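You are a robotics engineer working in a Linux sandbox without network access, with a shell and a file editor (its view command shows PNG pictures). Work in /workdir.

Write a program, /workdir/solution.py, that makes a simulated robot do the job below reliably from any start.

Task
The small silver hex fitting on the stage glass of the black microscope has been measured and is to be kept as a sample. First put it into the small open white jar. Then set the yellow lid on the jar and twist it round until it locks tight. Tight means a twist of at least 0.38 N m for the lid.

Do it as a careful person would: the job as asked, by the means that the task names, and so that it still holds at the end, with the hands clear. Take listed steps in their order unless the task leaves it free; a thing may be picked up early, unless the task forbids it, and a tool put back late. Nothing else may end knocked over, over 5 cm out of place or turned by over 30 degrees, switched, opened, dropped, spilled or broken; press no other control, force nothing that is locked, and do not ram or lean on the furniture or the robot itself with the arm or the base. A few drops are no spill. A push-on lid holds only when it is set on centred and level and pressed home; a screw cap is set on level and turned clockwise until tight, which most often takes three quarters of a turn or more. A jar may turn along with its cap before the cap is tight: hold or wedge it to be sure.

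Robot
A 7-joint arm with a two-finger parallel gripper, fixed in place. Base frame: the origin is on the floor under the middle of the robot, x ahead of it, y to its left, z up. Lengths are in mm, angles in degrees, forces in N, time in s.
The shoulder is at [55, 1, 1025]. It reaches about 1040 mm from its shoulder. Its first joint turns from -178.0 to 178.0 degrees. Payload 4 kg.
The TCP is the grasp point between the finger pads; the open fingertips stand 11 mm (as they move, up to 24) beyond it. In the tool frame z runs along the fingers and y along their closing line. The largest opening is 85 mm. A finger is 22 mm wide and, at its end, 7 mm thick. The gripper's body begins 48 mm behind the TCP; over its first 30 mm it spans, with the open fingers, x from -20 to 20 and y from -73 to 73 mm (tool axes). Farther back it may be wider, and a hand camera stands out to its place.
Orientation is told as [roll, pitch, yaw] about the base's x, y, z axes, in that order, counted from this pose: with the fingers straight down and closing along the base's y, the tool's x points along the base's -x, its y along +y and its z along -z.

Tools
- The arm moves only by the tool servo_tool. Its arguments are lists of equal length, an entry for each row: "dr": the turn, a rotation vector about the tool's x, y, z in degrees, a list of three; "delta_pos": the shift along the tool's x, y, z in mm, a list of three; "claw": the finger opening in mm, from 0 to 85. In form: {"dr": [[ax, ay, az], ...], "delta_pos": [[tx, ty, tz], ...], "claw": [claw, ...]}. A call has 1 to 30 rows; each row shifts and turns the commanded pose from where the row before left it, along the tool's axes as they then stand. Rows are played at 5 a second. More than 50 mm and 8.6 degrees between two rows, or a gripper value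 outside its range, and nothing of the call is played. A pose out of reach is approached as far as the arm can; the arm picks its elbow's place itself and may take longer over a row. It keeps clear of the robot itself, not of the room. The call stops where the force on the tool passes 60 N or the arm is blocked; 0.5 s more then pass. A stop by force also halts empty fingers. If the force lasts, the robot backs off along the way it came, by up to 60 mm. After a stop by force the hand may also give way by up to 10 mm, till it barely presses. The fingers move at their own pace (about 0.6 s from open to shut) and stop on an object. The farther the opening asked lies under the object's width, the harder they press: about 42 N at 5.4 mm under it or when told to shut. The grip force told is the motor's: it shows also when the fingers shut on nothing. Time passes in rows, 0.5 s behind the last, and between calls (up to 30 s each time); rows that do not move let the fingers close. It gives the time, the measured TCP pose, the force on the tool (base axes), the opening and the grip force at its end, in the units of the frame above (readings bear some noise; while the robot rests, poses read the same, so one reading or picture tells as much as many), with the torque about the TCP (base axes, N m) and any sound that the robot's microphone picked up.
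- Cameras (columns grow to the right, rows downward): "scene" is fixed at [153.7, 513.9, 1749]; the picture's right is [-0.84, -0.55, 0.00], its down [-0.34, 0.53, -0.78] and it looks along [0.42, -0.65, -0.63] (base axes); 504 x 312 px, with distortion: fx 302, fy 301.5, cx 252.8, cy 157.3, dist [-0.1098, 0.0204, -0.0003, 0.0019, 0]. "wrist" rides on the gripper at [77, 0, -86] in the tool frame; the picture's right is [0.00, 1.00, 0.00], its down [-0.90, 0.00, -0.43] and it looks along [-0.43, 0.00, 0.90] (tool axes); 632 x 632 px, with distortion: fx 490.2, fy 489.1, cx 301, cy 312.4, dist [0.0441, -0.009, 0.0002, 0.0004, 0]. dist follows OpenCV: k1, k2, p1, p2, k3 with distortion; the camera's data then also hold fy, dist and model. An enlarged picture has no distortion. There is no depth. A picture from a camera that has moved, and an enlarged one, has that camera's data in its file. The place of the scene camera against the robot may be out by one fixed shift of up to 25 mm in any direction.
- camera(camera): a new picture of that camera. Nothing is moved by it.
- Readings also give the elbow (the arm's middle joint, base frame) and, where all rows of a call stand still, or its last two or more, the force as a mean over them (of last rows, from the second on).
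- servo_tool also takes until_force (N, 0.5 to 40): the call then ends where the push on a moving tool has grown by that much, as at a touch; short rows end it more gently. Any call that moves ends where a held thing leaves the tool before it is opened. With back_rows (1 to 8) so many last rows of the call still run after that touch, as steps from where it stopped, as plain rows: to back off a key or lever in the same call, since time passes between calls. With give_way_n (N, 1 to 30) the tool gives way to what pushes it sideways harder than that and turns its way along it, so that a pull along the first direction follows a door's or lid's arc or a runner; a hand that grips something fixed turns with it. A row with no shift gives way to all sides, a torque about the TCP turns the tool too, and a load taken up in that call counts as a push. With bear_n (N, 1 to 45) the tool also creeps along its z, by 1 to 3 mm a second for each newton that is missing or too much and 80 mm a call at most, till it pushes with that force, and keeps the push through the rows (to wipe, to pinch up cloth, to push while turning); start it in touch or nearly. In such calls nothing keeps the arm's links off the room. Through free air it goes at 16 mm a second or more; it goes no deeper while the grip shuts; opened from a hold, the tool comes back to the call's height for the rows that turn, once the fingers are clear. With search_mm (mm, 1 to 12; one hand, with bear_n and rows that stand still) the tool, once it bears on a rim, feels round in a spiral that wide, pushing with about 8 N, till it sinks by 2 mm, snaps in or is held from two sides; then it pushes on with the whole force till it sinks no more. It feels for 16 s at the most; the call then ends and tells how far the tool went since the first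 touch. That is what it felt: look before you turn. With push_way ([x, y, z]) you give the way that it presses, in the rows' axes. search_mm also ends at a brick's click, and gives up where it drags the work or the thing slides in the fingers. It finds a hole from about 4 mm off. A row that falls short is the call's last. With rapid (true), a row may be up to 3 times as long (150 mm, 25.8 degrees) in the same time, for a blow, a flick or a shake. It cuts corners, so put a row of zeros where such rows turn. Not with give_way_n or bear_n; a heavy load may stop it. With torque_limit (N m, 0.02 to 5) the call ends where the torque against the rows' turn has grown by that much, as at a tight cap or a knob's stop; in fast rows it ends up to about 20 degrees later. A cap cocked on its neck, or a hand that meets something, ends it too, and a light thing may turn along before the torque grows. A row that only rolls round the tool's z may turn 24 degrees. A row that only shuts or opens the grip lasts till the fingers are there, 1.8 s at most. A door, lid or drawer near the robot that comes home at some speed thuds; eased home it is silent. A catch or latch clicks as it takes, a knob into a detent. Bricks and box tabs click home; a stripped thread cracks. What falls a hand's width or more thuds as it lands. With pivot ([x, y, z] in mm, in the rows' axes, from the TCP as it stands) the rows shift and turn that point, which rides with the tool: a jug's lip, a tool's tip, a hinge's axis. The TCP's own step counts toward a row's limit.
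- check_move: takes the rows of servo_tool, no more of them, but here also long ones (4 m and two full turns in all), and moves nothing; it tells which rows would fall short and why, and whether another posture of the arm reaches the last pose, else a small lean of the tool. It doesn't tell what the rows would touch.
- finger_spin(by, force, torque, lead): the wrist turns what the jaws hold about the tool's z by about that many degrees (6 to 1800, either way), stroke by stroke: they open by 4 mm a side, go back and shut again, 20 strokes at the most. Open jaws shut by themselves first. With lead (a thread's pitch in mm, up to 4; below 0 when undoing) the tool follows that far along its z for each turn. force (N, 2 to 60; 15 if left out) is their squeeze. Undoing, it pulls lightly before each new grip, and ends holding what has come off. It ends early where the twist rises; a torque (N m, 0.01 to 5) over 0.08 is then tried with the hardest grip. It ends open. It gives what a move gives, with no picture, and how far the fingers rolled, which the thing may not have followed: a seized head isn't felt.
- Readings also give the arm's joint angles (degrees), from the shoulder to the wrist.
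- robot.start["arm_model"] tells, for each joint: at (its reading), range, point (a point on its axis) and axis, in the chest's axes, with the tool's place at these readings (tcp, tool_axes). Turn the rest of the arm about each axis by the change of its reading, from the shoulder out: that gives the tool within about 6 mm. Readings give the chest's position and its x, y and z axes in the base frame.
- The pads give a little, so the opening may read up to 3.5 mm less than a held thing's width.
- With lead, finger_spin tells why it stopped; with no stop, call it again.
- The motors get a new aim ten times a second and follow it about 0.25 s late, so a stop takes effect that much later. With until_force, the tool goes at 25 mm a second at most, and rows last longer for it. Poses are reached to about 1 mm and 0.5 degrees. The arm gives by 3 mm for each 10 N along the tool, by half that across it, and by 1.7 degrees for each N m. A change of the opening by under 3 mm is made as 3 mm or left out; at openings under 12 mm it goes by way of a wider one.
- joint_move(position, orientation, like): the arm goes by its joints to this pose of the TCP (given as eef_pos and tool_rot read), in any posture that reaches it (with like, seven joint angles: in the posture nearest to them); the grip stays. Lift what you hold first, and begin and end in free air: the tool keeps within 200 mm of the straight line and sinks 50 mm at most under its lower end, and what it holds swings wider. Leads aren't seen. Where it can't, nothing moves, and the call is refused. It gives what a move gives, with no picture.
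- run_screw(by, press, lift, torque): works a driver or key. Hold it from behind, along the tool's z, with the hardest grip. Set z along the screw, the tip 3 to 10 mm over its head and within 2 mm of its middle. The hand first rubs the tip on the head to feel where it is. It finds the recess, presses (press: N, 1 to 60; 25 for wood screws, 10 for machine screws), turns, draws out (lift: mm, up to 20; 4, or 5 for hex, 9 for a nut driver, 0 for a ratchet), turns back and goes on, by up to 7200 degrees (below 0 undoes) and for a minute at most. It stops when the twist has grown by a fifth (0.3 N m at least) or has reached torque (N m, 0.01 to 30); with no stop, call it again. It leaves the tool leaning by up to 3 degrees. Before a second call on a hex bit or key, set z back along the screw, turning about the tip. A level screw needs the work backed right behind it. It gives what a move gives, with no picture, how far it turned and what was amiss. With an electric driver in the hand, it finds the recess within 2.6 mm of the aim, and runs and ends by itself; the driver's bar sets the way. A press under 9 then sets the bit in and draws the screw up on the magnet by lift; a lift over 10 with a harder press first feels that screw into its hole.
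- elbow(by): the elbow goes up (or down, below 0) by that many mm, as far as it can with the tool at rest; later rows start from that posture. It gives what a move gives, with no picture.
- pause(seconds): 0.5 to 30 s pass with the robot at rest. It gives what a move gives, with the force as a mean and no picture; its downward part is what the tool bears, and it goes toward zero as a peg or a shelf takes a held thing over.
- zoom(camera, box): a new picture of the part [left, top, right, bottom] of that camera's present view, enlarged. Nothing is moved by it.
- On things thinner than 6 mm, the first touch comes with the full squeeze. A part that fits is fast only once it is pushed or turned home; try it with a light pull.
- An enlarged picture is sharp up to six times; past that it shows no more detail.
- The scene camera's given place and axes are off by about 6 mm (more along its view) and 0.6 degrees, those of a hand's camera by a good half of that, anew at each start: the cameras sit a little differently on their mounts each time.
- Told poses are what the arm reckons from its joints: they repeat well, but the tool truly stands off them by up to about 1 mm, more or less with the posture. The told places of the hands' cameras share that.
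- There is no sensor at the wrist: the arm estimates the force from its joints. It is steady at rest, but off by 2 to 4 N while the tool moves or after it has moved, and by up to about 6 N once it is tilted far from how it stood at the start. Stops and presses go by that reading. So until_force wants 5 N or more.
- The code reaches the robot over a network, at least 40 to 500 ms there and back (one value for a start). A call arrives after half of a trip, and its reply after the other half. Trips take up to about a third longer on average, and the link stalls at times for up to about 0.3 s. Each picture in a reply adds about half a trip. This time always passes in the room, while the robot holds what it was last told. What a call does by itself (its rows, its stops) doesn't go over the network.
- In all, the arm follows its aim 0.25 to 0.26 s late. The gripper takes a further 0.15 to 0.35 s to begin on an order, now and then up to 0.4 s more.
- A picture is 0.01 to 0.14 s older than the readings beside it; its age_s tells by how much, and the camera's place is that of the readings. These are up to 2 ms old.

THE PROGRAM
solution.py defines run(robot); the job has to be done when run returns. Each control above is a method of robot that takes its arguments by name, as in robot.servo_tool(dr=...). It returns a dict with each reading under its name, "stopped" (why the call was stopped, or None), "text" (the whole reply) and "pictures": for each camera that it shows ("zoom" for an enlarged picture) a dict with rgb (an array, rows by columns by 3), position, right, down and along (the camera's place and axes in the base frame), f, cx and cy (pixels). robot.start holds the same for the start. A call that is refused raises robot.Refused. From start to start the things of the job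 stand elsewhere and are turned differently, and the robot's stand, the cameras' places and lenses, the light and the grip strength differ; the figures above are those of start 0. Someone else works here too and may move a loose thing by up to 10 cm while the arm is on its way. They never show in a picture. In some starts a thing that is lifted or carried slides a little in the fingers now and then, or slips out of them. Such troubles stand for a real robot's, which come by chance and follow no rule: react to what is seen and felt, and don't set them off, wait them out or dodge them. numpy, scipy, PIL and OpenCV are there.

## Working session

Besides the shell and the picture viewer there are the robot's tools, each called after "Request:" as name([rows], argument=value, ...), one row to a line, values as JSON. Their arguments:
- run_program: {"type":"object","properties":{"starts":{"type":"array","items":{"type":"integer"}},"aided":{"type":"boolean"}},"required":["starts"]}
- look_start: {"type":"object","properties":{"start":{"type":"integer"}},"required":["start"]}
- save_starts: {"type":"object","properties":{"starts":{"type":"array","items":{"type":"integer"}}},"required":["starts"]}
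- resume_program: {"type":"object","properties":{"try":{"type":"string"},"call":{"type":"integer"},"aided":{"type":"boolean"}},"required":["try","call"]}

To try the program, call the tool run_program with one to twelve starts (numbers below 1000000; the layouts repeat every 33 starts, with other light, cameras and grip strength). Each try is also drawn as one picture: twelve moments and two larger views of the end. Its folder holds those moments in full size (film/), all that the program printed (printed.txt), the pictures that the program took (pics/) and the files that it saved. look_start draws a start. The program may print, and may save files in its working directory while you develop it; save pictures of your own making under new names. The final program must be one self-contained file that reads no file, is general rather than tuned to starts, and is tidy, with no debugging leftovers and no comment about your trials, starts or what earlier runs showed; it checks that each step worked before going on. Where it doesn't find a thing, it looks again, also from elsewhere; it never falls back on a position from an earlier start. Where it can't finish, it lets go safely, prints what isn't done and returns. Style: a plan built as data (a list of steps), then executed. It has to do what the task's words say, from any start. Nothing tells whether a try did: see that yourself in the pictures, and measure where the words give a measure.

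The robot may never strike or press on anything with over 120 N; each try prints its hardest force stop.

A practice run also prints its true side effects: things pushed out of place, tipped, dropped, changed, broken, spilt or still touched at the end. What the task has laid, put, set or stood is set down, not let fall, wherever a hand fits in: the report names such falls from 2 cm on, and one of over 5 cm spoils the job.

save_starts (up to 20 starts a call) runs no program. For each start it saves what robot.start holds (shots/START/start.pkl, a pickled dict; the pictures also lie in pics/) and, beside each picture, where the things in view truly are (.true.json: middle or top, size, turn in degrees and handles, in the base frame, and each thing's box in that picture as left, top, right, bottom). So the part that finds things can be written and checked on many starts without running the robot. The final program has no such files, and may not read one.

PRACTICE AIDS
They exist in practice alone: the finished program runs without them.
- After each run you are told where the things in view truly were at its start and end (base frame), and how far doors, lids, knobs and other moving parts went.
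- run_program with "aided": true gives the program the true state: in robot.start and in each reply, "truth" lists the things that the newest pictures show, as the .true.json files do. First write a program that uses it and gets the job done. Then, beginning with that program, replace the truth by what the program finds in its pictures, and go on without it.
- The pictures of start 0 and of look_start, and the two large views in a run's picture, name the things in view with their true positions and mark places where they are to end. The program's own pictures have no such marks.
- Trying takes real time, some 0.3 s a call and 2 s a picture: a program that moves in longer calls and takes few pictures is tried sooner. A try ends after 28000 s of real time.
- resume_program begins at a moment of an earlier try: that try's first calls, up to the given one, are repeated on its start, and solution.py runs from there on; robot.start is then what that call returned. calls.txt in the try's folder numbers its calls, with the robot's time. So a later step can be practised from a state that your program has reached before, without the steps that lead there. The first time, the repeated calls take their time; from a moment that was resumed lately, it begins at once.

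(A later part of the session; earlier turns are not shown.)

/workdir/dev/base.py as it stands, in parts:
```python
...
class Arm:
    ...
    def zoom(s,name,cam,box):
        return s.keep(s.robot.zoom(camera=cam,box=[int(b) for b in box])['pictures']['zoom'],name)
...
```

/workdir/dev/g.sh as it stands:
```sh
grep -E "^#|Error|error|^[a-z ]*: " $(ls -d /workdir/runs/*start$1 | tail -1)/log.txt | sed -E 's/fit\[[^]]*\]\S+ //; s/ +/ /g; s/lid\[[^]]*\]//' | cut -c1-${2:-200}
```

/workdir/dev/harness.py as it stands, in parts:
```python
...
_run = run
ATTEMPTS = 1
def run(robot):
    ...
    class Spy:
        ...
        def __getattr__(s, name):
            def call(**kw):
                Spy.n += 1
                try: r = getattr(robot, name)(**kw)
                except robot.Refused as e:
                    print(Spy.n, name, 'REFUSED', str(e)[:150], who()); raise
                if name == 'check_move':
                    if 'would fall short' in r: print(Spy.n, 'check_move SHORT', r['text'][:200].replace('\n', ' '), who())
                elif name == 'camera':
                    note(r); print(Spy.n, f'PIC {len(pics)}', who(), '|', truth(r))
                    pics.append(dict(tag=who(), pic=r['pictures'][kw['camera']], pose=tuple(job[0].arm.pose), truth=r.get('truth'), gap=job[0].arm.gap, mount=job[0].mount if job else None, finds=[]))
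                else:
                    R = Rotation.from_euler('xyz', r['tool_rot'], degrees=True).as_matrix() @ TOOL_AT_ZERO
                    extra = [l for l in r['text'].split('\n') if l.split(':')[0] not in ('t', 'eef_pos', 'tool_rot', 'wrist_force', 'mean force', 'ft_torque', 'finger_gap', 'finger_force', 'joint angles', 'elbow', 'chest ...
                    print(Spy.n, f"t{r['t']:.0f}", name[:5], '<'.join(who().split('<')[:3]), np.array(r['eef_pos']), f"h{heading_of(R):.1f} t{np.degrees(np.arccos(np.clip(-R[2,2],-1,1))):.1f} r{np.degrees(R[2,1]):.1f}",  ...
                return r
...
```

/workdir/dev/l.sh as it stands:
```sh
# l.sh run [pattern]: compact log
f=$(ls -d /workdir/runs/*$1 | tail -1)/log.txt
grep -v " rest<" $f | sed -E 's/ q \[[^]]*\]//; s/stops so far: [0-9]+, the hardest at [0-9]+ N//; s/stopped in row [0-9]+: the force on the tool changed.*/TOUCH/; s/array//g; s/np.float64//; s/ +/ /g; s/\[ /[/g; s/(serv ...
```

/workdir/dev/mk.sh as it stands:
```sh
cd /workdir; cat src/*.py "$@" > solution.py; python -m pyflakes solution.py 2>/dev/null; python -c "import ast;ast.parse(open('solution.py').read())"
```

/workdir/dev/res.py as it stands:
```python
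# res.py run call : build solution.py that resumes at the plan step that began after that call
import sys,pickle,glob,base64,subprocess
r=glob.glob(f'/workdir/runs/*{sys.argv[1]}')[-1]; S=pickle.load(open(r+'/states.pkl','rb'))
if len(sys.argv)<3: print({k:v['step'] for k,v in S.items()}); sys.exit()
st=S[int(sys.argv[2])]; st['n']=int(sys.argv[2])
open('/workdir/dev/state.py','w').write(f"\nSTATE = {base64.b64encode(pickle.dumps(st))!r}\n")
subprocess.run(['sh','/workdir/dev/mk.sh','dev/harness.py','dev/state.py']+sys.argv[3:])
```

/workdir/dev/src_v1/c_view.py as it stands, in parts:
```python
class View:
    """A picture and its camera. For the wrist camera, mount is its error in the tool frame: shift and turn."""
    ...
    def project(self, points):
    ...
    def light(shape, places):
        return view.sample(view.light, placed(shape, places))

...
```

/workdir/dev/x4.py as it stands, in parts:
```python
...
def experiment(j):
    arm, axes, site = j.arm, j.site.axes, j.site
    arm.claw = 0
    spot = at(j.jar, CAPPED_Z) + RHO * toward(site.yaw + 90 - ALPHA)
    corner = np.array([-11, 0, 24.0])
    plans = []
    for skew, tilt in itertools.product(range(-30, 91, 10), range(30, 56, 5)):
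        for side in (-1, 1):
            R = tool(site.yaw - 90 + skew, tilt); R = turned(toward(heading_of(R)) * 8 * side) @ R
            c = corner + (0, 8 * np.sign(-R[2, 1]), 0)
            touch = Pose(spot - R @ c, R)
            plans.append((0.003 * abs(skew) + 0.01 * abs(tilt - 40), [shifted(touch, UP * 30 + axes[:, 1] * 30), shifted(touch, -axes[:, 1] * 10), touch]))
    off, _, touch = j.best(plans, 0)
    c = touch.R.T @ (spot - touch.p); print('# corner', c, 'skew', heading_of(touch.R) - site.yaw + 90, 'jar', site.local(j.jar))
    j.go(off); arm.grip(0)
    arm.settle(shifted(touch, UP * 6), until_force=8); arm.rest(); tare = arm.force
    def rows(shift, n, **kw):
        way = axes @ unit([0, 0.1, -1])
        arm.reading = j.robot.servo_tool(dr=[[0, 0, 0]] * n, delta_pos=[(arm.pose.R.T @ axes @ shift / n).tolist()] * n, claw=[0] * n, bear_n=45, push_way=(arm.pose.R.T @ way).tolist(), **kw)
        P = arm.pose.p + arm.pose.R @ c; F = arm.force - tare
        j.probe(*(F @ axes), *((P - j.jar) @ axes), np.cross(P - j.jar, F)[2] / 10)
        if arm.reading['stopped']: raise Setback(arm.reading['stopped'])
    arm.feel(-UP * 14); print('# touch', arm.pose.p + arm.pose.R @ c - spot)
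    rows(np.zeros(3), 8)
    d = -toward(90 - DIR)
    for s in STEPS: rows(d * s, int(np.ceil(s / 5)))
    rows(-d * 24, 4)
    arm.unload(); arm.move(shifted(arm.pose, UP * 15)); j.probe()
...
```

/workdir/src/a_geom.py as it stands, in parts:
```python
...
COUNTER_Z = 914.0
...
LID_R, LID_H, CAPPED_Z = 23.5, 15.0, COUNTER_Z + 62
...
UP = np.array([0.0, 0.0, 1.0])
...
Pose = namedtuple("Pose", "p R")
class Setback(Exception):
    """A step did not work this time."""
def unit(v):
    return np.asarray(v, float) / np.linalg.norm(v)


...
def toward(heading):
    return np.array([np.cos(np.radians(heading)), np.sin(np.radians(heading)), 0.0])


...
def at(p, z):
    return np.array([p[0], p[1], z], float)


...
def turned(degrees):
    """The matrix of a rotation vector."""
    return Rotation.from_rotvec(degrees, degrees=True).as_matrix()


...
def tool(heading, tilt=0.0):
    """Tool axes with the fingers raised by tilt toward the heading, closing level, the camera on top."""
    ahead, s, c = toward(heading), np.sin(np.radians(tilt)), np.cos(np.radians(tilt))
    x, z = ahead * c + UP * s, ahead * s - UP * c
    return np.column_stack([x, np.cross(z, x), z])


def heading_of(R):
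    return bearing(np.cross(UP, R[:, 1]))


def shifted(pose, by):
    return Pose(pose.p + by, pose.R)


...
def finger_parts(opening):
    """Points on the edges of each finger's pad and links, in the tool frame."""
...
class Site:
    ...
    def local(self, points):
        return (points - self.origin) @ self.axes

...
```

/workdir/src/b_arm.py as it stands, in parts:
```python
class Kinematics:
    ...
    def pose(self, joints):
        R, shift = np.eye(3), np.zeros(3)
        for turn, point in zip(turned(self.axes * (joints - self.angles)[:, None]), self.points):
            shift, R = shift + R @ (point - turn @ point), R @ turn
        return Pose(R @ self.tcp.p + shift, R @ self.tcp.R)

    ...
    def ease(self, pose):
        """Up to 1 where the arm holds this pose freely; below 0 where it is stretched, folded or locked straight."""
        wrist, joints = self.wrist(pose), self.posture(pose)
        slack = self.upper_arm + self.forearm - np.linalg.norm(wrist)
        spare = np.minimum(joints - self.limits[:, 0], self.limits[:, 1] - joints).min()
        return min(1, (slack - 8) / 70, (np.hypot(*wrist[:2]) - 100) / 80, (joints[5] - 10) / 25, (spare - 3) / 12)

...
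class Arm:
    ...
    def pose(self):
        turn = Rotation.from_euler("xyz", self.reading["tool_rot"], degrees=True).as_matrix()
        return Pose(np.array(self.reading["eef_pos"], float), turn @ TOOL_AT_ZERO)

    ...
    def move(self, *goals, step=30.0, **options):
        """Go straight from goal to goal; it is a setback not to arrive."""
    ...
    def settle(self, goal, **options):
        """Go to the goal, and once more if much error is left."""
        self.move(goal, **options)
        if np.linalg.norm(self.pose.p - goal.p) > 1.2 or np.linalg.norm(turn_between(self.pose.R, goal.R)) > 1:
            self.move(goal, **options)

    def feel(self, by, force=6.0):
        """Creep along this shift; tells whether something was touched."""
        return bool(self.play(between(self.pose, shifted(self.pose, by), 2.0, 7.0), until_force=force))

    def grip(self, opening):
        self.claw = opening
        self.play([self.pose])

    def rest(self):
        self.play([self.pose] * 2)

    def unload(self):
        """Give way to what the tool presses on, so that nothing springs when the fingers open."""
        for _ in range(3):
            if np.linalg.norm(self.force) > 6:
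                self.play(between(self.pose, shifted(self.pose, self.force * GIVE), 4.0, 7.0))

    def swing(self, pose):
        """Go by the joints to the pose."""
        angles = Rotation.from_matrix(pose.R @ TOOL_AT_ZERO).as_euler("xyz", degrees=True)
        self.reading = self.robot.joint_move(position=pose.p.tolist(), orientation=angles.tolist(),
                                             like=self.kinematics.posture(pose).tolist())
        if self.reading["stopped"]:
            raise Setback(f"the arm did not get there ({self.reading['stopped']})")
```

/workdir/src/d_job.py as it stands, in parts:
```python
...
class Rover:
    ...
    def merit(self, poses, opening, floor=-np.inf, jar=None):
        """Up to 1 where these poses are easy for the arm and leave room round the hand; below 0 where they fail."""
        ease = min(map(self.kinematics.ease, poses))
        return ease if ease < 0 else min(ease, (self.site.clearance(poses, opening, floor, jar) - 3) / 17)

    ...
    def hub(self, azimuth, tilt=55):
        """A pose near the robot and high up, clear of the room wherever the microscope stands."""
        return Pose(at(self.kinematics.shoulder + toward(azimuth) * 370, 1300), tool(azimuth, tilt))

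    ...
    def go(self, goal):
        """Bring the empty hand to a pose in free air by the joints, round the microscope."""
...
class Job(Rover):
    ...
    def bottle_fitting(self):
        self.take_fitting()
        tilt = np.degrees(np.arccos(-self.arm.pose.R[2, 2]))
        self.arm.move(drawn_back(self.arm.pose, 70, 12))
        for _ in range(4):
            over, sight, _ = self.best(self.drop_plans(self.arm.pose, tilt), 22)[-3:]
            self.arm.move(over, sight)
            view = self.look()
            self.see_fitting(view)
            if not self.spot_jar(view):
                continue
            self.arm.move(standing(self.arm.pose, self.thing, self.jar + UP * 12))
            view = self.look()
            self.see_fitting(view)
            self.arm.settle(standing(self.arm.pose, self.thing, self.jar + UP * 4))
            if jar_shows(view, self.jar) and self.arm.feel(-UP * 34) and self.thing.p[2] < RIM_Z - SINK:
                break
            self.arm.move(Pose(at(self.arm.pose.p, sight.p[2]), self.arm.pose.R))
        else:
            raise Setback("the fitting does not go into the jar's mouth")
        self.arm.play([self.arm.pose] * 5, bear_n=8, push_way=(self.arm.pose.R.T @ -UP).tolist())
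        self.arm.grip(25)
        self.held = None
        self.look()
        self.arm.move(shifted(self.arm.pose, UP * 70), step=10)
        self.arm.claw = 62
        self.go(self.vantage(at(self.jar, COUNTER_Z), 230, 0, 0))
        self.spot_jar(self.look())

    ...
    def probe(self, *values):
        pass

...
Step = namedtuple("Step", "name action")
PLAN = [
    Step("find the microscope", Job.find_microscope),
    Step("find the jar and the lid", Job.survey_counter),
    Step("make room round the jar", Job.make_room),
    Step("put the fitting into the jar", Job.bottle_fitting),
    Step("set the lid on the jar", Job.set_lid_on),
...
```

Request:
resume_program(try="runs/032_start0", call=112, aided=true)

```text
start 0: the program ran to its end; ended at 209 s after 24 calls; force stops 0; side effects: none; picture: runs/042_start0/film.png
truly, at the start (base frame, mm): hex fitting middle [668.0, -235.0, 1155.0], turned 179.0 degrees; yellow-lidded specimen jar middle [479.0, 144.0, 943.0], turned 160.0 degrees; measuring microscope lamp dial middle [541.0, -90.0, 978.0], turned to 180.0 degrees (shut 0.0, open 180.0); lid middle [550.0, 220.0, 921.0], turned -90.0 degrees; measuring microscope stage middle [690.0, -201.0, 1114.0], slid to 0.0 (shut -20.0, open 20.0); measuring microscope cross slide middle [689.0, -200.0, 1062.0], slid to 0.0 (shut -20.0, open 20.0)
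truly, at the end (base frame, mm): yellow-lidded specimen jar middle [613.0, 7.0, 943.0], turned 15.0 degrees; lid middle [613.0, 7.0, 968.0], turned -147.0 degrees; measuring microscope lamp dial middle [541.0, -90.0, 978.0], turned to 180.0 degrees (shut 0.0, open 180.0); measuring microscope cross slide middle [689.0, -200.0, 1062.0], slid to 0.0 (shut -20.0, open 20.0); measuring microscope stage middle [690.0, -201.0, 1114.0], slid to 0.0 (shut -20.0, open 20.0); third counter unit shallow drawer middle [630.0, 155.0, 766.0], slid to 0.0 (shut 0.0, open 394.0); measuring microscope front feed screw middle [524.0, -263.0, 1062.0], turned to 0.0 degrees (shut -3600.0, open 3600.0); instrument case middle [900.0, 140.0, 944.0], turned -90.0 degrees; fourth counter unit shallow drawer middle [630.0, -310.0, 765.0], slid to 0.0 (shut 0.0, open 394.0); instrument case middle [850.0, 340.0, 927.0], turned -93.0 degrees; micrometer case middle [650.0, 420.0, 926.0], turned -90.0 degrees; outside micrometer middle [650.0, 415.0, 935.0], turned -90.0 degrees
truly, parts that move: measuring microscope lamp dial turns from 0 (shut) to 180 (open) degrees: 180 at the start, 180 to 180 on the way, 180 at the end; measuring microscope stage slides from -20 (shut) to 20 (open) mm: 0 at the start, 0 to 0 on the way, 0 at the end; measuring microscope cross slide slides from -20 (shut) to 20 (open) mm: 0 at the start, 0 to 0 on the way, 0 at the end; third counter unit shallow drawer slides from 0 (shut) to 394 (open) mm: 0 at the start, 0 to 0 on the way, 0 at the end; fourth counter unit shallow drawer slides from 0 (shut) to 394 (open) mm: 0 at the start, 0 to 0 on the way, 0 at the end; measuring microscope front feed screw turns from -3600 (shut) to 3600 (open) degrees: 0 at the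 start, 0 to 0 on the way, 0 at the end
```

```bash
cd /workdir; sh dev/g.sh 0
```

```text
# corner [-11. -8. 24.] skew 10.0 jar [-78.9 209.6 972. ]
# touch [ 0.2 0.2 -1.2]
# probe [-2. 0.4 31.1 20.2 7. 1.3 2.2] jar[616, 7, 943]y21t2 y-138t2 REL -159
# probe [ 4.9 10.4 44.3 18.2 5.4 1.4 16.2] jar[615, 6, 942]y22t1 y-137t1 REL -159
# probe [ 9.6 18.6 45. 17.3 3.8 1.8 28.5] jar[614, 5, 942]y22t1 y-138t1 REL -160
# probe [ 7.8 19.7 47.1 13.9 -2.1 1.9 29. ] jar[613, 5, 942]y21t1 y-141t2 REL -162
# probe [ 7. 18.8 44.7 10.6 -7.8 2.1 25.3] jar[612, 5, 943]y16t2 y-146t3 REL -162
# probe [ 7.2 17.4 44.3 8.1 -13.1 1.7 23.6] jar[612, 5, 943]y16t3 y-147t3 REL -163
# probe [ -6.6 -3.8 43.7 10.4 -11.2 1.3 -11.3] jar[613, 6, 943]y15t1 y-148t1 REL -163
# probe [] jar[613, 7, 943]y15t0 y-147t0 REL -162
```

```bash
cd /workdir; python - <<'EOF'
s=open('dev/x4.py').read()
s=s.replace("arm.rest(); tare = arm.force\n","""arm.rest()
    rec = []
    for k in range(8):
        arm.move(shifted(touch, UP * (5 + 2 * (k % 2)))); rec.append(np.r_[arm.force, arm.torque])
    tare, ttare = np.split(np.mean(rec, 0), 2); print('# tare', np.round(np.mean(rec, 0), 2).tolist(), np.round(np.std(rec, 0), 2).tolist(), j.jar)
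""")
s=s.replace("        j.probe(*(F @ axes), *((P - j.jar) @ axes), np.cross(P - j.jar, F)[2] / 10)","""        M = (arm.torque - ttare) * 1000; r = np.cross(F, M) / (F @ F); Q = arm.pose.p + r; Q = Q + F * (CAPPED_Z - Q[2]) / F[2]
        j.probe(*F, *P, *Q[:2], M @ unit(F) / 10)""")
open('dev/x4.py','w').write(s)
EOF
python dev/res.py 032_start0 112 dev/x4.py
```

```text
(no output)
```

Request:
resume_program(try="runs/032_start0", call=112, aided=true)

```text
start 0: the program ran to its end; ended at 215 s after 32 calls; force stops 0; side effects: none; picture: runs/043_start0/film.png
truly, at the start (base frame, mm): hex fitting middle [668.0, -235.0, 1155.0], turned 179.0 degrees; yellow-lidded specimen jar middle [479.0, 144.0, 943.0], turned 160.0 degrees; measuring microscope lamp dial middle [541.0, -90.0, 978.0], turned to 180.0 degrees (shut 0.0, open 180.0); lid middle [550.0, 220.0, 921.0], turned -90.0 degrees; measuring microscope stage middle [690.0, -201.0, 1114.0], slid to 0.0 (shut -20.0, open 20.0); measuring microscope cross slide middle [689.0, -200.0, 1062.0], slid to 0.0 (shut -20.0, open 20.0)
truly, at the end (base frame, mm): yellow-lidded specimen jar middle [614.0, 7.0, 943.0], turned 15.0 degrees; lid middle [614.0, 7.0, 968.0], turned -147.0 degrees; measuring microscope lamp dial middle [541.0, -90.0, 978.0], turned to 180.0 degrees (shut 0.0, open 180.0); measuring microscope cross slide middle [689.0, -200.0, 1062.0], slid to 0.0 (shut -20.0, open 20.0); measuring microscope stage middle [690.0, -201.0, 1114.0], slid to 0.0 (shut -20.0, open 20.0); third counter unit shallow drawer middle [630.0, 155.0, 766.0], slid to 0.0 (shut 0.0, open 394.0); measuring microscope front feed screw middle [524.0, -263.0, 1062.0], turned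 to 0.0 degrees (shut -3600.0, open 3600.0); instrument case middle [900.0, 140.0, 944.0], turned -90.0 degrees; fourth counter unit shallow drawer middle [630.0, -310.0, 765.0], slid to 0.0 (shut 0.0, open 394.0); instrument case middle [850.0, 340.0, 927.0], turned -93.0 degrees; micrometer case middle [650.0, 420.0, 926.0], turned -90.0 degrees; outside micrometer middle [650.0, 415.0, 935.0], turned -90.0 degrees
truly, parts that move: measuring microscope lamp dial turns from 0 (shut) to 180 (open) degrees: 180 at the start, 180 to 180 on the way, 180 at the end; measuring microscope stage slides from -20 (shut) to 20 (open) mm: 0 at the start, 0 to 0 on the way, 0 at the end; measuring microscope cross slide slides from -20 (shut) to 20 (open) mm: 0 at the start, 0 to 0 on the way, 0 at the end; third counter unit shallow drawer slides from 0 (shut) to 394 (open) mm: 0 at the start, 0 to 0 on the way, 0 at the end; measuring microscope front feed screw turns from -3600 (shut) to 3600 (open) degrees: 0 at the start, 0 to 0 on the way, 0 at the end; fourth counter unit shallow drawer slides from 0 (shut) to 394 (open) mm: 0 at the start, 0 to 0 on the way, 0 at the end
```

```bash
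cd /workdir; sh dev/g.sh 0; ls runs/043_start0/film runs/043_start0/pics
```

```text
# corner [-11. -8. 24.] skew 10.0 jar [-78.9 209.6 972. ]
# tare [1.3, -0.42, 0.6, -0.14, 0.32, -0.27] [0.44, 0.42, 0.39, 0.11, 0.05, 0.09] [613.8 7.6 972. ]
# touch [-0.1 0.2 -1.5]
# probe [ -1.1 -0. 31.2 633.6 14. 973.4 625.3 7.2 -3.9] jar[616, 7, 943]y21t1 y-138t2 REL -159
# probe [ 5.6 11. 47.7 632. 12.2 973.7 625.1 14.5 -0.9] jar[615, 6, 942]y22t1 y-138t1 REL -160
# probe [ 10.1 17.2 45.6 630.8 10.6 974. 621.5 14.3 -4.1] jar[614, 5, 942]y22t1 y-138t1 REL -160
# probe [ 6.9 13.7 44.6 625.2 3.5 974.4 610.1 12.3 -0.8] jar[612, 5, 943]y19t2 y-143t2 REL -162
# probe [ 6.3 17.8 44. 623.9 -0.2 974. 611.9 -3.3 3.6] jar[612, 5, 943]y16t2 y-146t3 REL -162
# probe [ 6.7 19.2 47.7 621.9 -5.2 973.8 612.7 -2.9 14.5] jar[612, 5, 943]y16t3 y-147t3 REL -163
# probe [ -6.7 -2.7 43.8 624.6 -3.6 973.6 612.6 -4.7 -12.8] jar[614, 6, 943]y14t2 y-148t2 REL -162
# probe [] jar[614, 7, 943]y15t0 y-147t0 REL -162
runs/043_start0/film:
00_186s.png
01_186s.png
02_196s.png
03_196s.png
04_196s.png
05_196s.png
06_206s.png
07_206s.png
08_206s.png
09_206s.png
10_215s.png
11_215s.png

runs/043_start0/pics:
141_wrist.json
141_wrist.png
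157_wrist.json
157_wrist.png
159_wrist.json
159_wrist.png
162_wrist.json
162_wrist.png
164_wrist.json
164_wrist.png
166_wrist.json
166_wrist.png
168_wrist.json
168_wrist.png
170_wrist.json
170_wrist.png
175_wrist.json
175_wrist.png
```

```bash
cd /workdir; sed -i 's/self.arm.grip(25)/self.arm.grip(32)/' src/d_job.py
cat > dev/x5.py <<'EOF'

ALPHA, SLOPE, PHI, EDGE, DOWN, WALL, ALONG = 52, 35, 40, 'x', 42, 31, 11
def experiment(j):
    arm, axes, site = j.arm, j.site.axes, j.site
    arm.claw = 0
    out, ahead = toward(site.yaw + 90 - ALPHA), toward(site.yaw - ALPHA)
    s, c = np.sin(np.radians(SLOPE)), np.cos(np.radians(SLOPE))
    n, slope = out * s + UP * c, out * c - UP * s
    z = ahead * np.cos(np.radians(PHI)) - n * np.sin(np.radians(PHI))
    if EDGE == 'x':
        R = np.column_stack([-slope, np.cross(z, -slope), z]); c = np.array([0, -8 * np.sign(R[:, 1] @ n), 24.0])
    else:
        x = unit(n - z * (n @ z)); R = np.column_stack([x, np.cross(z, x), z]); c = np.array([-11, 0, 24.0])
    spot = at(j.jar, CAPPED_Z) + LID_R * out
    touch = Pose(spot - R @ c, R); off = shifted(touch, n * 40 - z * 20)
    print('# merit', j.merit([touch, off], 0), j.kinematics.ease(touch), 'skew', heading_of(R) - site.yaw + 90, 'jar', j.jar, site.local(j.jar), 'yaw', site.yaw)
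    j.go(off); arm.grip(0)
    arm.settle(shifted(touch, n * 6), until_force=8); arm.rest()
    rec = []
    for k in range(4):
        arm.move(shifted(touch, n * (7 - 2 * (k % 2)))); rec.append(np.r_[arm.force, arm.torque])
    tare, ttare = np.split(np.mean(rec, 0), 2)
    log = []
    def rows(shift, count, down, **kw):
        opts = dict(bear_n=down, push_way=(arm.pose.R.T @ -UP).tolist()) if down else {}
        arm.reading = j.robot.servo_tool(dr=[[0, 0, 0]] * count, delta_pos=[(arm.pose.R.T @ axes @ shift / count).tolist()] * count, claw=[0] * count, **opts, **kw)
        P = arm.pose.p + arm.pose.R @ c; F = arm.force - tare
        M = (arm.torque - ttare) * 1000; Q = arm.pose.p + np.cross(F, M) / (F @ F); Q = Q + F * (CAPPED_Z - Q[2]) / F[2]
        print('# F', F @ axes, 'P', (P - at(j.jar, CAPPED_Z)) @ axes, 'Q', ((Q - j.jar) @ axes)[:2], 'tq', round(np.cross(P - j.jar, F)[2] / 1000, 2), 'gap', arm.gap, 'sh', shift, 't', arm.reading['t'])
        if arm.reading['stopped']: raise Setback(arm.reading['stopped'])
        return F @ axes
    arm.feel(-n * 14); print('# touch', (arm.pose.p + arm.pose.R @ c - spot) @ n)
    F = rows(np.array([-2, -6, -6.]), 3, 0)
    total = np.array([-2, -6, 0.])
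    try:
        for share in (0.5, 0.75, 0.9, 1, 1, 1.05):
            step = np.array([(F[0] - ALONG * share) * 0.6, (F[1] - WALL * share) * 0.8, 0]); total += step
            F = rows(step, 3, min(DOWN * share + 3, 45))
        j.probe()
        rows(-total * 0.5, 2, 20); rows(-total * 0.4, 2, 5)
    except Setback as e: print('#', e)
    arm.unload(); arm.move(shifted(arm.pose, n * 15)); j.probe()
    arm.claw = 66
PLAN[:] = PLAN[:[p.name for p in PLAN].index("twist the lid tight")] + [Step("twist the lid tight", experiment)]
EOF
sh dev/mk.sh dev/harness.py dev/x5.py
```

```text
(no output)
```

Request:
run_program(starts=[4], aided=true)

```text
start 4: the program ran to its end; ended at 88 s after 36 calls; force stops 0; side effects: none; picture: runs/044_start4/film.png
truly, at the start (base frame, mm): hex fitting middle [743.0, -209.0, 1155.0], turned -68.0 degrees; yellow-lidded specimen jar middle [738.0, 131.0, 943.0], turned -35.0 degrees; measuring microscope lamp dial middle [591.0, -140.0, 978.0], turned to 180.0 degrees (shut 0.0, open 180.0); lid middle [550.0, 256.0, 921.0], turned -90.0 degrees
truly, at the end (base frame, mm): hex fitting middle [743.0, -209.0, 1155.0], turned -68.0 degrees; yellow-lidded specimen jar middle [696.0, 118.0, 943.0], turned -41.0 degrees; third counter unit shallow drawer middle [680.0, 105.0, 766.0], slid to 0.0 (shut 0.0, open 394.0); instrument case middle [900.0, 176.0, 944.0], turned -90.0 degrees; measuring microscope lamp dial middle [591.0, -140.0, 978.0], turned to 180.0 degrees (shut 0.0, open 180.0); micrometer case middle [650.0, 456.0, 926.0], turned -90.0 degrees; outside micrometer middle [650.0, 451.0, 935.0], turned -90.0 degrees; instrument case middle [850.0, 376.0, 927.0], turned -93.0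 degrees; measuring microscope cross slide middle [739.0, -250.0, 1062.0], slid to 0.0 (shut -20.0, open 20.0); measuring microscope stage middle [740.0, -251.0, 1114.0], slid to 0.0 (shut -20.0, open 20.0); third counter unit medium drawer middle [671.0, 105.0, 522.0], slid to 0.0 (shut 0.0, open 394.0)
truly, parts that move: measuring microscope lamp dial turns from 0 (shut) to 180 (open) degrees: 180 at the start, 180 to 180 on the way, 180 at the end; measuring microscope stage slides from -20 (shut) to 20 (open) mm: 0 at the start, 0 to 0 on the way, 0 at the end; measuring microscope head slides from 0 (shut) to 40 (open) mm: 10 at the start, 10 to 10 on the way, 10 at the end; measuring microscope cross slide slides from -20 (shut) to 20 (open) mm: 0 at the start, 0 to 0 on the way, 0 at the end; measuring microscope front feed screw turns from -3600 (shut) to 3600 (open) degrees: 0 at the start, 0 to 0 on the way, 0 at the end; third counter unit shallow drawer slides from 0 (shut) to 394 (open) mm: 0 at the start, 0 to 0 on the way, 0 at the end; digital indicator data button slides from 0 (shut) to 3 (open) mm: -0 at the start, -0 to -0 on the way, -0 at the end; digital indicator head slides from 0 (shut) to 60 (open) mm: 60 at the start, 60 to 60 on the way, 60 at the end
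```

```bash
cd /workdir; sh dev/g.sh 4; grep STEP runs/044_start4/log.txt;  sh dev/l.sh 044_start4 "REL" | sed -E 's/.*(jar\[[^ ]* [^ ]* [^ ]*).*REL/\1 REL/' | tail -5
```

```text
 mount_error [-1.6 -1.5 1.9 0.1 0.1 0.1] [10.0, 1686.0, 0.21] 0.8s
make room round the jar: the arm did not get there (stopped in row 7: the held thing left the tool; the commanded pose is now the measured one)
STEP find the microscope call 0
STEP find the jar and the lid call 7
STEP make room round the jar call 22
```

```bash
cd /workdir; sh dev/l.sh 044_start4 "." 200 | tail -18; sed -i 's/^ATTEMPTS = 1/ATTEMPTS = 3/' dev/harness.py; sh dev/mk.sh dev/harness.py dev/x5.py
```

```text
 find_jar [737.3 130.9 972. ] [0.93, 0.8] 0.4s
STEP make room round the jar call 22
23 t59 swing<go<take_jar [695.5 191.4 1220.2] h-55.0 t70.1 r-0.2 F [2.8 -2.2 -2.3] Tz -0.18 g 85.1 0.1 
24 t61 swing<go<take_jar [695.5 190.8 1034.7] h-55.0 t70.2 r-0.2 F [2. -0.8 -0.1] Tz -0.09 g 85.1 0.0 
26 PIC 7 take_jar<move_jar<make_room<action fit[743, -209, 1155]y-68t0 jar[738, 131, 943]y-35t0 lid[550, 256, 921]y-90t0
 find_jar [736.7 131.5 972. ] [0.97, 0.8] 0.0s
27 t67 move<take_jar<move_jar [695.3 190.8 975.6] h-55.1 t69.8 r0.4 F [1.6 -1.1 -0.3] Tz -0.02 g 66.1 0.0 
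29 PIC 8 take_jar<move_jar<make_room<action fit[743, -209, 1155]y-68t0 jar[738, 131, 943]y-35t0 lid[550, 256, 921]y-90t0
 find_jar [736.8 131.9 972. ] [0.6, 0.79] 0.0s
30 t71 move<settle<take_jar [729.1 142.5 975.4] h-55.1 t69.7 r-0.1 F [2.1 0.9 -1.6] Tz -0.31 g 66.1 0.0 
31 t73 grip<take<take_jar [728.5 142.7 975. ] h-55.1 t70.1 r-0.2 F [1.3 -0.5 -0.7] Tz -0.15 g 40.7 20.3 
32 t75 move<bring_jar<move_jar [640.5 122.3 994.3] h-54.7 t69.8 r0.2 F [3. -1.7 -1.4] Tz -0.16 g 30.0 0.0 stopped in row 7: the held thing left the tool; the commanded pose is now the measured one
make room round the jar: the arm did not get there (stopped in row 7: the held thing left the tool; the commanded pose is now the measured one)
33 t82 feel<let_go [640.8 122.8 934.2] h-54.7 t69.6 r0.1 F [2.8 0.6 1.5] Tz -0.27 g 0.0 16.7 
34 t84 feel<let_go [640.7 123. 933.7] h-54.5 t69.3 r-0.1 F [2.4 0.1 0.3] Tz -0.2 g 0.0 16.6 TOUCH
35 t85 grip<release<let_go [640.8 122.9 934.1] h-54.5 t69.5 r-0.1 F [3. 0. 0.6] Tz -0.35 g 16.0 0.1 
36 t88 let_go [622.8 147.3 963.3] h-54.5 t69.8 r-0.1 F [4.4 -2. -2.2] Tz -0.42 g 16.0 0.0 
Not done: make room round the jar; put the fitting into the jar; set the lid on the jar; run the lid down its thread; wedge the jar; twist the lid tight
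```

Request:
run_program(starts=[4], aided=true)

```text
start 4: the program ran to its end; ended at 275 s after 138 calls; force stops 0; side effects: none; picture: runs/045_start4/film.png
truly, at the start (base frame, mm): hex fitting middle [743.0, -209.0, 1155.0], turned -68.0 degrees; yellow-lidded specimen jar middle [738.0, 131.0, 943.0], turned -35.0 degrees; measuring microscope lamp dial middle [591.0, -140.0, 978.0], turned to 180.0 degrees (shut 0.0, open 180.0); lid middle [550.0, 256.0, 921.0], turned -90.0 degrees
truly, at the end (base frame, mm): yellow-lidded specimen jar middle [655.0, -44.0, 943.0], turned -105.0 degrees; lid middle [655.0, -44.0, 968.0], turned -134.0 degrees; measuring microscope cross slide middle [739.0, -250.0, 1062.0], slid to 0.0 (shut -20.0, open 20.0); third counter unit shallow drawer middle [680.0, 105.0, 766.0], slid to 0.0 (shut 0.0, open 394.0); measuring microscope stage middle [740.0, -251.0, 1114.0], slid to 0.0 (shut -20.0, open 20.0); instrument case middle [900.0, 176.0, 944.0], turned -90.0 degrees; measuring microscope front feed screw middle [574.0, -313.0, 1062.0], turned to 0.0 degrees (shut -3600.0, open 3600.0); fourth counter unit shallow drawer middle [680.0, -360.0, 765.0], slid to 0.0 (shut 0.0, open 394.0); instrument case middle [850.0, 376.0, 927.0], turned -93.0 degrees
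truly, parts that move: measuring microscope lamp dial turns from 0 (shut) to 180 (open) degrees: 180 at the start, 180 to 180 on the way, 180 at the end; measuring microscope stage slides from -20 (shut) to 20 (open) mm: 0 at the start, 0 to 0 on the way, 0 at the end; measuring microscope head slides from 0 (shut) to 40 (open) mm: 10 at the start, 10 to 10 on the way, 10 at the end; measuring microscope cross slide slides from -20 (shut) to 20 (open) mm: 0 at the start, 0 to 0 on the way, 0 at the end; measuring microscope front feed screw turns from -3600 (shut) to 3600 (open) degrees: 0 at the start, 0 to 0 on the way, 0 at the end; third counter unit shallow drawer slides from 0 (shut) to 394 (open) mm: 0 at the start, 0 to 0 on the way, 0 at the end; digital indicator data button slides from 0 (shut) to 3 (open) mm: -0 at the start, -0 to -0 on the way, -0 at the end; digital indicator head slides from 0 (shut) to 60 (open) mm: 60 at the start, 60 to 60 on the way, 60 at the end
```

```bash
cd /workdir; sh dev/g.sh 4; grep STEP runs/045_start4/log.txt;  sh dev/l.sh 045_start4 "REL" 400 | sed -E 's/.*(jar\[[^ ]* [^ ]* [^ ]*).*REL/\1 REL/' | tail -8
```

```text
 mount_error [-1.7 -1.8 1.9 0.1 0.1 0. ] [10.0, 1688.0, 0.18] 0.6s
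# merit 0.6495546672973305 0.6495546672973305 skew -17.644980953546934 jar [659.5 -41.8 972. ] [-78.5 209.5 972. ] yaw 0.0
# touch -3.880953775519338
# F [2.2 5.7 8.3] P [16.2 12.3 -3.9] Q [-1.6 4.1] tq 0.06 gap 0.0 sh [-2. -6. -6.] t 265.0
# F [ 3.6 14.6 21.3] P [16.4 11.9 -4.3] Q [10.5 4.3] tq 0.2 gap 0.0 sh [-2. -7.9 0. ] t 266.4
# F [ 5.8 22.4 32.9] P [16.1 11.7 -4.5] Q [12.9 6.2] tq 0.29 gap 0.0 sh [-2.8 -6.9 0. ] t 267.8
# F [ 8.5 26.4 39.9] P [15.5 11.6 -4.7] Q [12.1 8.3] tq 0.31 gap 0.0 sh [-2.4 -4.4 0. ] t 269.1
# F [ 8.8 29.9 44. ] P [14.9 11.3 -4.8] Q [11.9 9.1] tq 0.35 gap 0.0 sh [-1.5 -3.6 0. ] t 270.5
# F [ 9.8 30.4 44. ] P [14.5 11.2 -4.7] Q [12.3 8.7] tq 0.33 gap 0.0 sh [-1.3 -0.8 0. ] t 271.9
# F [0.3 2.4 2.2] P [14.3 12.1 -3.8] Q [8.2 3.7] tq 0.03 gap 0.0 sh [-1. -1.7 0. ] t 273.8
# stopped in row 3: the arm was blocked (hand on something outside); the commanded pose is now the measured one
# probe [] jar[655, -44, 943]y-105t0 y-134t0 REL -29
STEP find the microscope call 0
STEP find the jar and the lid call 7
STEP make room round the jar call 22
STEP put the fitting into the jar call 37
STEP set the lid on the jar call 70
STEP run the lid down its thread call 87
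STEP wedge the jar call 104
STEP twist the lid tight call 120
jar[586, 79, 943]y47t0 REL -142
jar[586, 79, 943]y47t0 REL -144
jar[589, 83, 943]y-110t0 REL -27
jar[589, 83, 943]y-110t0 REL -27
jar[660, -43, 943]y-106t0 REL -27
jar[655, -44, 943]y-105t0 REL -29
```

```bash
cd /workdir; python - <<'EOF'
s=open('dev/x5.py').read()
s=s.replace("""'gap', arm.gap, 'sh', shift, 't', arm.reading['t'])""","""'wr', round((M[2] + np.cross(arm.pose.p - j.jar, F)[2]) / 1000, 2), 'M', M / 10); j.probe()""")
s=s.replace("(0.5, 0.75, 0.9, 1, 1, 1.05)","(0.5, 0.75, 0.9)")
s=s.replace("        j.probe()\n        rows(-total","""        from PIL import Image
        for cam in ('scene', 'wrist'):
            v = View(j.robot.camera(camera=cam)['pictures'][cam]); u = v.project(at(j.jar, CAPPED_Z)); h = 22 if cam == 'scene' else 150
            Image.fromarray(j.robot.zoom(camera=cam, box=[int(max(0, u[0] - h)), int(max(0, u[1] - h)), int(min(u[0] + h, v.light.shape[1])), int(min(u[1] + h, v.light.shape[0]))])['pictures']['zoom']['rgb']).resize((500, 500)).save(cam + '.png')
        rows(-total""")
open('dev/x5.py','w').write(s)
s=open('dev/harness.py').read()
s=s.replace("elif name == 'camera':","elif name == 'zoom': pass\n                elif name == 'camera':")
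open('dev/harness.py','w').write(s)
EOF
python dev/res.py 045_start4 120 dev/x5.py
```

```text
(no output)
```

Request:
resume_program(try="runs/045_start4", call=120, aided=true)

```text
start 4: the program ran to its end; ended at 279 s after 28 calls; force stops 0; side effects: none; picture: runs/046_start4/film.png
truly, at the start (base frame, mm): hex fitting middle [743.0, -209.0, 1155.0], turned -68.0 degrees; yellow-lidded specimen jar middle [738.0, 131.0, 943.0], turned -35.0 degrees; measuring microscope lamp dial middle [591.0, -140.0, 978.0], turned to 180.0 degrees (shut 0.0, open 180.0); lid middle [550.0, 256.0, 921.0], turned -90.0 degrees
truly, at the end (base frame, mm): yellow-lidded specimen jar middle [657.0, -44.0, 943.0], turned -107.0 degrees; lid middle [657.0, -44.0, 968.0], turned -136.0 degrees; measuring microscope cross slide middle [739.0, -250.0, 1062.0], slid to 0.0 (shut -20.0, open 20.0); third counter unit shallow drawer middle [680.0, 105.0, 766.0], slid to 0.0 (shut 0.0, open 394.0); measuring microscope stage middle [740.0, -251.0, 1114.0], slid to 0.0 (shut -20.0, open 20.0); instrument case middle [900.0, 176.0, 944.0], turned -90.0 degrees; measuring microscope front feed screw middle [574.0, -313.0, 1062.0], turned to 0.0 degrees (shut -3600.0, open 3600.0); fourth counter unit shallow drawer middle [680.0, -360.0, 765.0], slid to 0.0 (shut 0.0, open 394.0); instrument case middle [850.0, 376.0, 927.0], turned -93.0 degrees
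truly, parts that move: measuring microscope lamp dial turns from 0 (shut) to 180 (open) degrees: 180 at the start, 180 to 180 on the way, 180 at the end; measuring microscope stage slides from -20 (shut) to 20 (open) mm: 0 at the start, 0 to 0 on the way, 0 at the end; measuring microscope head slides from 0 (shut) to 40 (open) mm: 10 at the start, 10 to 10 on the way, 10 at the end; measuring microscope cross slide slides from -20 (shut) to 20 (open) mm: 0 at the start, 0 to 0 on the way, 0 at the end; third counter unit shallow drawer slides from 0 (shut) to 394 (open) mm: 0 at the start, 0 to 0 on the way, 0 at the end; digital indicator data button slides from 0 (shut) to 3 (open) mm: -0 at the start, -0 to -0 on the way, -0 at the end; digital indicator head slides from 0 (shut) to 60 (open) mm: 60 at the start, 60 to 60 on the way, 60 at the end; digital indicator power button slides from 0 (shut) to 3 (open) mm: -0 at the start, -0 to -0 on the way, -0 at the end
```

```bash
cd /workdir; sh dev/g.sh 4; cd runs/046_start4; python -c "
from PIL import Image
m=Image.new('RGB',(1000,500)); m.paste(Image.open('scene.png'),(0,0)); m.paste(Image.open('wrist.png'),(500,0)); m.save('/workdir/pics/m.png')"
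```

```text
# merit 0.6495546672973305 0.6495546672973305 skew -17.644980953546934 jar [659.5 -41.8 972. ] [-78.5 209.5 972. ] yaw 0.0
# touch -4.62505158358331
# F [2. 7. 9.] P [16.7 12.5 -4.1] Q [ 1.4 18.9] tq 0.09 wr -0.08 M [ -2. 8.5 -13.7]
# probe [] jar[659, -45, 943]y-106t0 y-133t0 REL -27
# F [ 3.9 13.9 21.7] P [16.7 12.2 -4.5] Q [ 9.4 17.2] tq 0.18 wr -0.05 M [-12. 5.5 -17.8]
# probe [] jar[659, -45, 942]y-106t0 y-133t1 REL -27
# F [ 7.6 21.2 32.7] P [16. 11.7 -4.9] Q [ 9.5 16.6] tq 0.25 wr -0.05 M [-19. 5.5 -17.8]
# probe [] jar[658, -45, 942]y-106t0 y-133t0 REL -27
# F [ 8.6 27.2 40.1] P [15.6 11.7 -4.9] Q [ 9.4 16.7] tq 0.32 wr -0.05 M [-21. 4.5 -23.8]
# probe [] jar[658, -45, 942]y-106t1 y-134t1 REL -28
# F [ 0.6 14.5 24.7] P [15.4 11.5 -4.9] Q [17.4 13.8] tq 0.22 wr 0.12 M [-21. -10.5 -10.8]
# probe [] jar[657, -45, 942]y-106t1 y-135t1 REL -29
# F [-1.1 2.6 9. ] P [16.1 12.5 -4.4] Q [25.9 13.3] tq 0.06 wr -0.01 M [-11. -8.5 -8.8]
# probe [] jar[657, -44, 943]y-107t1 y-136t1 REL -29
# probe [] jar[657, -44, 943]y-107t0 y-136t0 REL -29
```

View /workdir/pics/m.png

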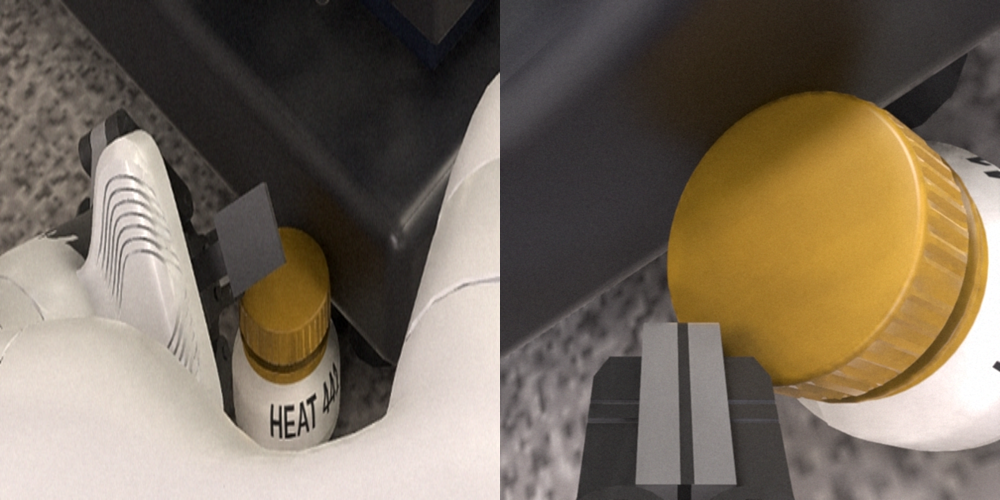

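```bash
cd /workdir; cat > dev/x6.py <<'EOF'

def experiment(j):
    from PIL import Image
    arm, site = j.arm, j.site
    arm.claw = 0; arm.grip(0)
    p = np.array([430, 60, COUNTER_Z])
    for axis, angles in ((1, (0, 10, 25, 45, 65, 80)), (0, (10, 20, 30, 40, 50, 60))):
        for t in angles:
            R = tool(0, t) if axis else tool(0, t) @ turned(UP * 90)
            d = R.T @ -UP
            guess = max((np.vstack(finger_parts(0)) @ d).max(), 0)
            if t in (0, 10): j.go(Pose(p + UP * 90, R))
            arm.move(Pose(p + UP * (guess + 14), R)); arm.rest()
            arm.feel(-UP * 34, 5)
            d = arm.pose.R.T @ -UP
            print('# support', np.round(d, 3).tolist(), round(arm.pose.p[2] - COUNTER_Z, 1), arm.force)
            arm.move(shifted(arm.pose, UP * 40))
    v = View(j.robot.camera(camera='scene')['pictures']['scene'])
    spot = v.position + v.axes[:, 2] * 450 + v.axes[:, 1] * 60; sight = unit(spot - v.position)
    z = unit(np.cross(sight, UP)); z = z * np.sign(z[0])
    j.go(j.hub(20, 70))
    for k, (x, gap) in enumerate(((-sight, 0), (-sight, 47), (unit(np.cross(sight, z)), 0))):
        x = x * np.sign(x[2])
        arm.swing(Pose(spot, np.column_stack([x, np.cross(z, x), z]))); arm.grip(gap); arm.rest()
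        u = v.project(arm.pose.p - z * 10); h = 42
        pic = j.robot.zoom(camera='scene', box=[int(u[0] - h), int(u[1] - h), int(u[0] + h), int(u[1] + h)])['pictures']['zoom']
        Image.fromarray(pic['rgb']).save(f'h{k}.png'); print('# px/mm', pic['f'] / np.linalg.norm(arm.pose.p - v.position), pic['rgb'].shape, View(pic).project(arm.pose.p))
PLAN[:] = [Step("twist the lid tight", experiment)]
EOF
python dev/res.py 045_start4 120 dev/x6.py
```

```text
(no output)
```

Request:
resume_program(try="runs/045_start4", call=120, aided=true)

```text
start 4: the program ran to its end; ended at 398 s after 68 calls; force stops 0; side effects: none; picture: runs/047_start4/film.png
truly, at the start (base frame, mm): hex fitting middle [743.0, -209.0, 1155.0], turned -68.0 degrees; yellow-lidded specimen jar middle [738.0, 131.0, 943.0], turned -35.0 degrees; measuring microscope lamp dial middle [591.0, -140.0, 978.0], turned to 180.0 degrees (shut 0.0, open 180.0); lid middle [550.0, 256.0, 921.0], turned -90.0 degrees
truly, at the end (base frame, mm): yellow-lidded specimen jar middle [660.0, -43.0, 943.0], turned -106.0 degrees; measuring microscope lamp dial middle [591.0, -140.0, 978.0], turned to 180.0 degrees (shut 0.0, open 180.0); lid middle [660.0, -43.0, 968.0], turned -133.0 degrees; third counter unit shallow drawer middle [680.0, 105.0, 766.0], slid to 0.0 (shut 0.0, open 394.0); measuring microscope front feed screw middle [574.0, -313.0, 1062.0], turned to 0.0 degrees (shut -3600.0, open 3600.0)
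truly, parts that move: measuring microscope lamp dial turns from 0 (shut) to 180 (open) degrees: 180 at the start, 180 to 180 on the way, 180 at the end; third counter unit shallow drawer slides from 0 (shut) to 394 (open) mm: 0 at the start, 0 to 0 on the way, 0 at the end; measuring microscope cross slide slides from -20 (shut) to 20 (open) mm: 0 at the start, 0 to 0 on the way, 0 at the end; measuring microscope stage slides from -20 (shut) to 20 (open) mm: 0 at the start, 0 to 0 on the way, 0 at the end; measuring microscope front feed screw turns from -3600 (shut) to 3600 (open) degrees: 0 at the start, 0 to 0 on the way, 0 at the end
```

```bash
cd /workdir; sh dev/g.sh 4 | head -24; ls runs/047_start4
```

```text
# support [-0.0, -0.003, 1.0] 3.9 [-0.6 -0.1 1.5]
# support [-0.167, 0.003, 0.986] 5.4 [ 0.4 -0.2 0.7]
# support [-0.419, -0.005, 0.908] 6.2 [ 0.9 -0.4 0. ]
# support [-0.67, -0.001, 0.742] 34.0 [ 1.4 -1.6 -1.2]
twist the lid tight: the arm did not get there (out of reach)
# support [0.0, 0.002, 1.0] 3.5 [ 0.1 -0.9 2. ]
# support [-0.177, -0.002, 0.984] 5.8 [-0.5 0.7 0.1]
# support [-0.418, -0.008, 0.908] 6.9 [ 1.3 0.1 -0.9]
# support [-0.66, -0.001, 0.751] 29.9 [ 1. -1.3 -2.3]
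twist the lid tight: the arm did not get there (out of reach)
# support [-0.002, 0.002, 1.0] 4.4 [0. 1. 1.]
# support [-0.175, 0.002, 0.985] 5.5 [-0.4 1.2 1.4]
# support [-0.416, -0.006, 0.909] 5.8 [ 1. -0.1 -0.8]
# support [-0.633, -0.003, 0.774] 14.3 [ 1.2 0.1 -2.8]
twist the lid tight: the arm did not get there (out of reach)
calls.txt
film
film.png
log.txt
pics
pics.pkl
printed.txt
solution.py
states.pkl
```

```bash
cd /workdir; sed -i 's/p = np.array(\[430, 60, COUNTER_Z\])/p = site.point(-120, 360, COUNTER_Z)/' dev/x6.py; sed -i 's/^ATTEMPTS = 3/ATTEMPTS = 1 if "STATE" in open(__file__).read()[-9000:].split("def run(robot)")[-1][3000:] else 3/' dev/harness.py; sed -i 's/^ATTEMPTS = 1 if.*/ATTEMPTS = 3/' dev/harness.py; echo "ATTEMPTS = 1" >> dev/x6.py; echo "ATTEMPTS = 1" >> dev/x5.py
python dev/res.py 045_start4 120 dev/x6.py
```

```text
(no output)
```

Request:
resume_program(try="runs/045_start4", call=120, aided=true)

```text
start 4: the program ran to its end; ended at 302 s after 30 calls; force stops 0; side effects: none; picture: runs/048_start4/film.png
truly, at the start (base frame, mm): hex fitting middle [743.0, -209.0, 1155.0], turned -68.0 degrees; yellow-lidded specimen jar middle [738.0, 131.0, 943.0], turned -35.0 degrees; measuring microscope lamp dial middle [591.0, -140.0, 978.0], turned to 180.0 degrees (shut 0.0, open 180.0); lid middle [550.0, 256.0, 921.0], turned -90.0 degrees
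truly, at the end (base frame, mm): yellow-lidded specimen jar middle [660.0, -43.0, 943.0], turned -106.0 degrees; lid middle [660.0, -43.0, 968.0], turned -133.0 degrees; measuring microscope lamp dial middle [591.0, -140.0, 978.0], turned to 180.0 degrees (shut 0.0, open 180.0); third counter unit shallow drawer middle [680.0, 105.0, 766.0], slid to 0.0 (shut 0.0, open 394.0); instrument case middle [900.0, 176.0, 944.0], turned -90.0 degrees; micrometer case middle [650.0, 456.0, 926.0], turned -90.0 degrees; outside micrometer middle [650.0, 451.0, 935.0], turned -90.0 degrees; instrument case middle [850.0, 376.0, 927.0], turned -93.0 degrees; measuring microscope cross slide middle [739.0, -250.0, 1062.0], slid to 0.0 (shut -20.0, open 20.0); measuring microscope stage middle [740.0, -251.0, 1114.0], slid to 0.0 (shut -20.0, open 20.0); measuring microscope front feed screw middle [574.0, -313.0, 1062.0], turned to 0.0 degrees (shut -3600.0, open 3600.0)
truly, parts that move: measuring microscope lamp dial turns from 0 (shut) to 180 (open) degrees: 180 at the start, 180 to 180 on the way, 180 at the end; third counter unit shallow drawer slides from 0 (shut) to 394 (open) mm: 0 at the start, 0 to 0 on the way, 0 at the end; measuring microscope cross slide slides from -20 (shut) to 20 (open) mm: 0 at the start, 0 to 0 on the way, 0 at the end; measuring microscope stage slides from -20 (shut) to 20 (open) mm: 0 at the start, 0 to 0 on the way, 0 at the end; measuring microscope front feed screw turns from -3600 (shut) to 3600 (open) degrees: 0 at the start, 0 to 0 on the way, 0 at the end; measuring microscope head slides from 0 (shut) to 40 (open) mm: 10 at the start, 10 to 10 on the way, 10 at the end; third counter unit medium drawer slides from 0 (shut) to 394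 (open) mm: 0 at the start, 0 to 0 on the way, 0 at the end
```

```bash
cd /workdir; sh dev/g.sh 4 | head -24; ls runs/048_start4
```

```text
# support [0.0, 0.0, 1.0] 23.5 [-0.1 0.9 3.3]
# support [-0.174, 0.0, 0.985] 25.1 [-0.1 1.8 1.6]
# support [-0.418, 0.002, 0.909] 26.2 [ 0.7 -1.5 0.8]
# support [-0.707, -0.004, 0.707] 24.3 [ 0.4 -1.7 -0.5]
# support [-0.909, 0.001, 0.418] 19.9 [ 2.5 -2.4 -0.7]
# support [-0.977, -0.0, 0.211] 34.3 [ 0.9 -1.9 -3.5]
twist the lid tight: there is no clear way for the arm
calls.txt
film
film.png
log.txt
pics
pics.pkl
printed.txt
solution.py
states.pkl
```

```bash
cd /workdir; python - <<'EOF'
s=open('dev/x6.py').read()
s=s.replace("((1, (0, 10, 25, 45, 65, 80)), (0, (10, 20, 30, 40, 50, 60)))","((0, (0, 10, 20, 30, 40, 50, 57)),)").replace("if t in (0, 10): j.go(Pose(p + UP * 90, R))","if t == 0: j.go(Pose(p + UP * 120, R))")
open('dev/x6.py','w').write(s)
EOF
python dev/res.py 045_start4 120 dev/x6.py
```

```text
(no output)
```

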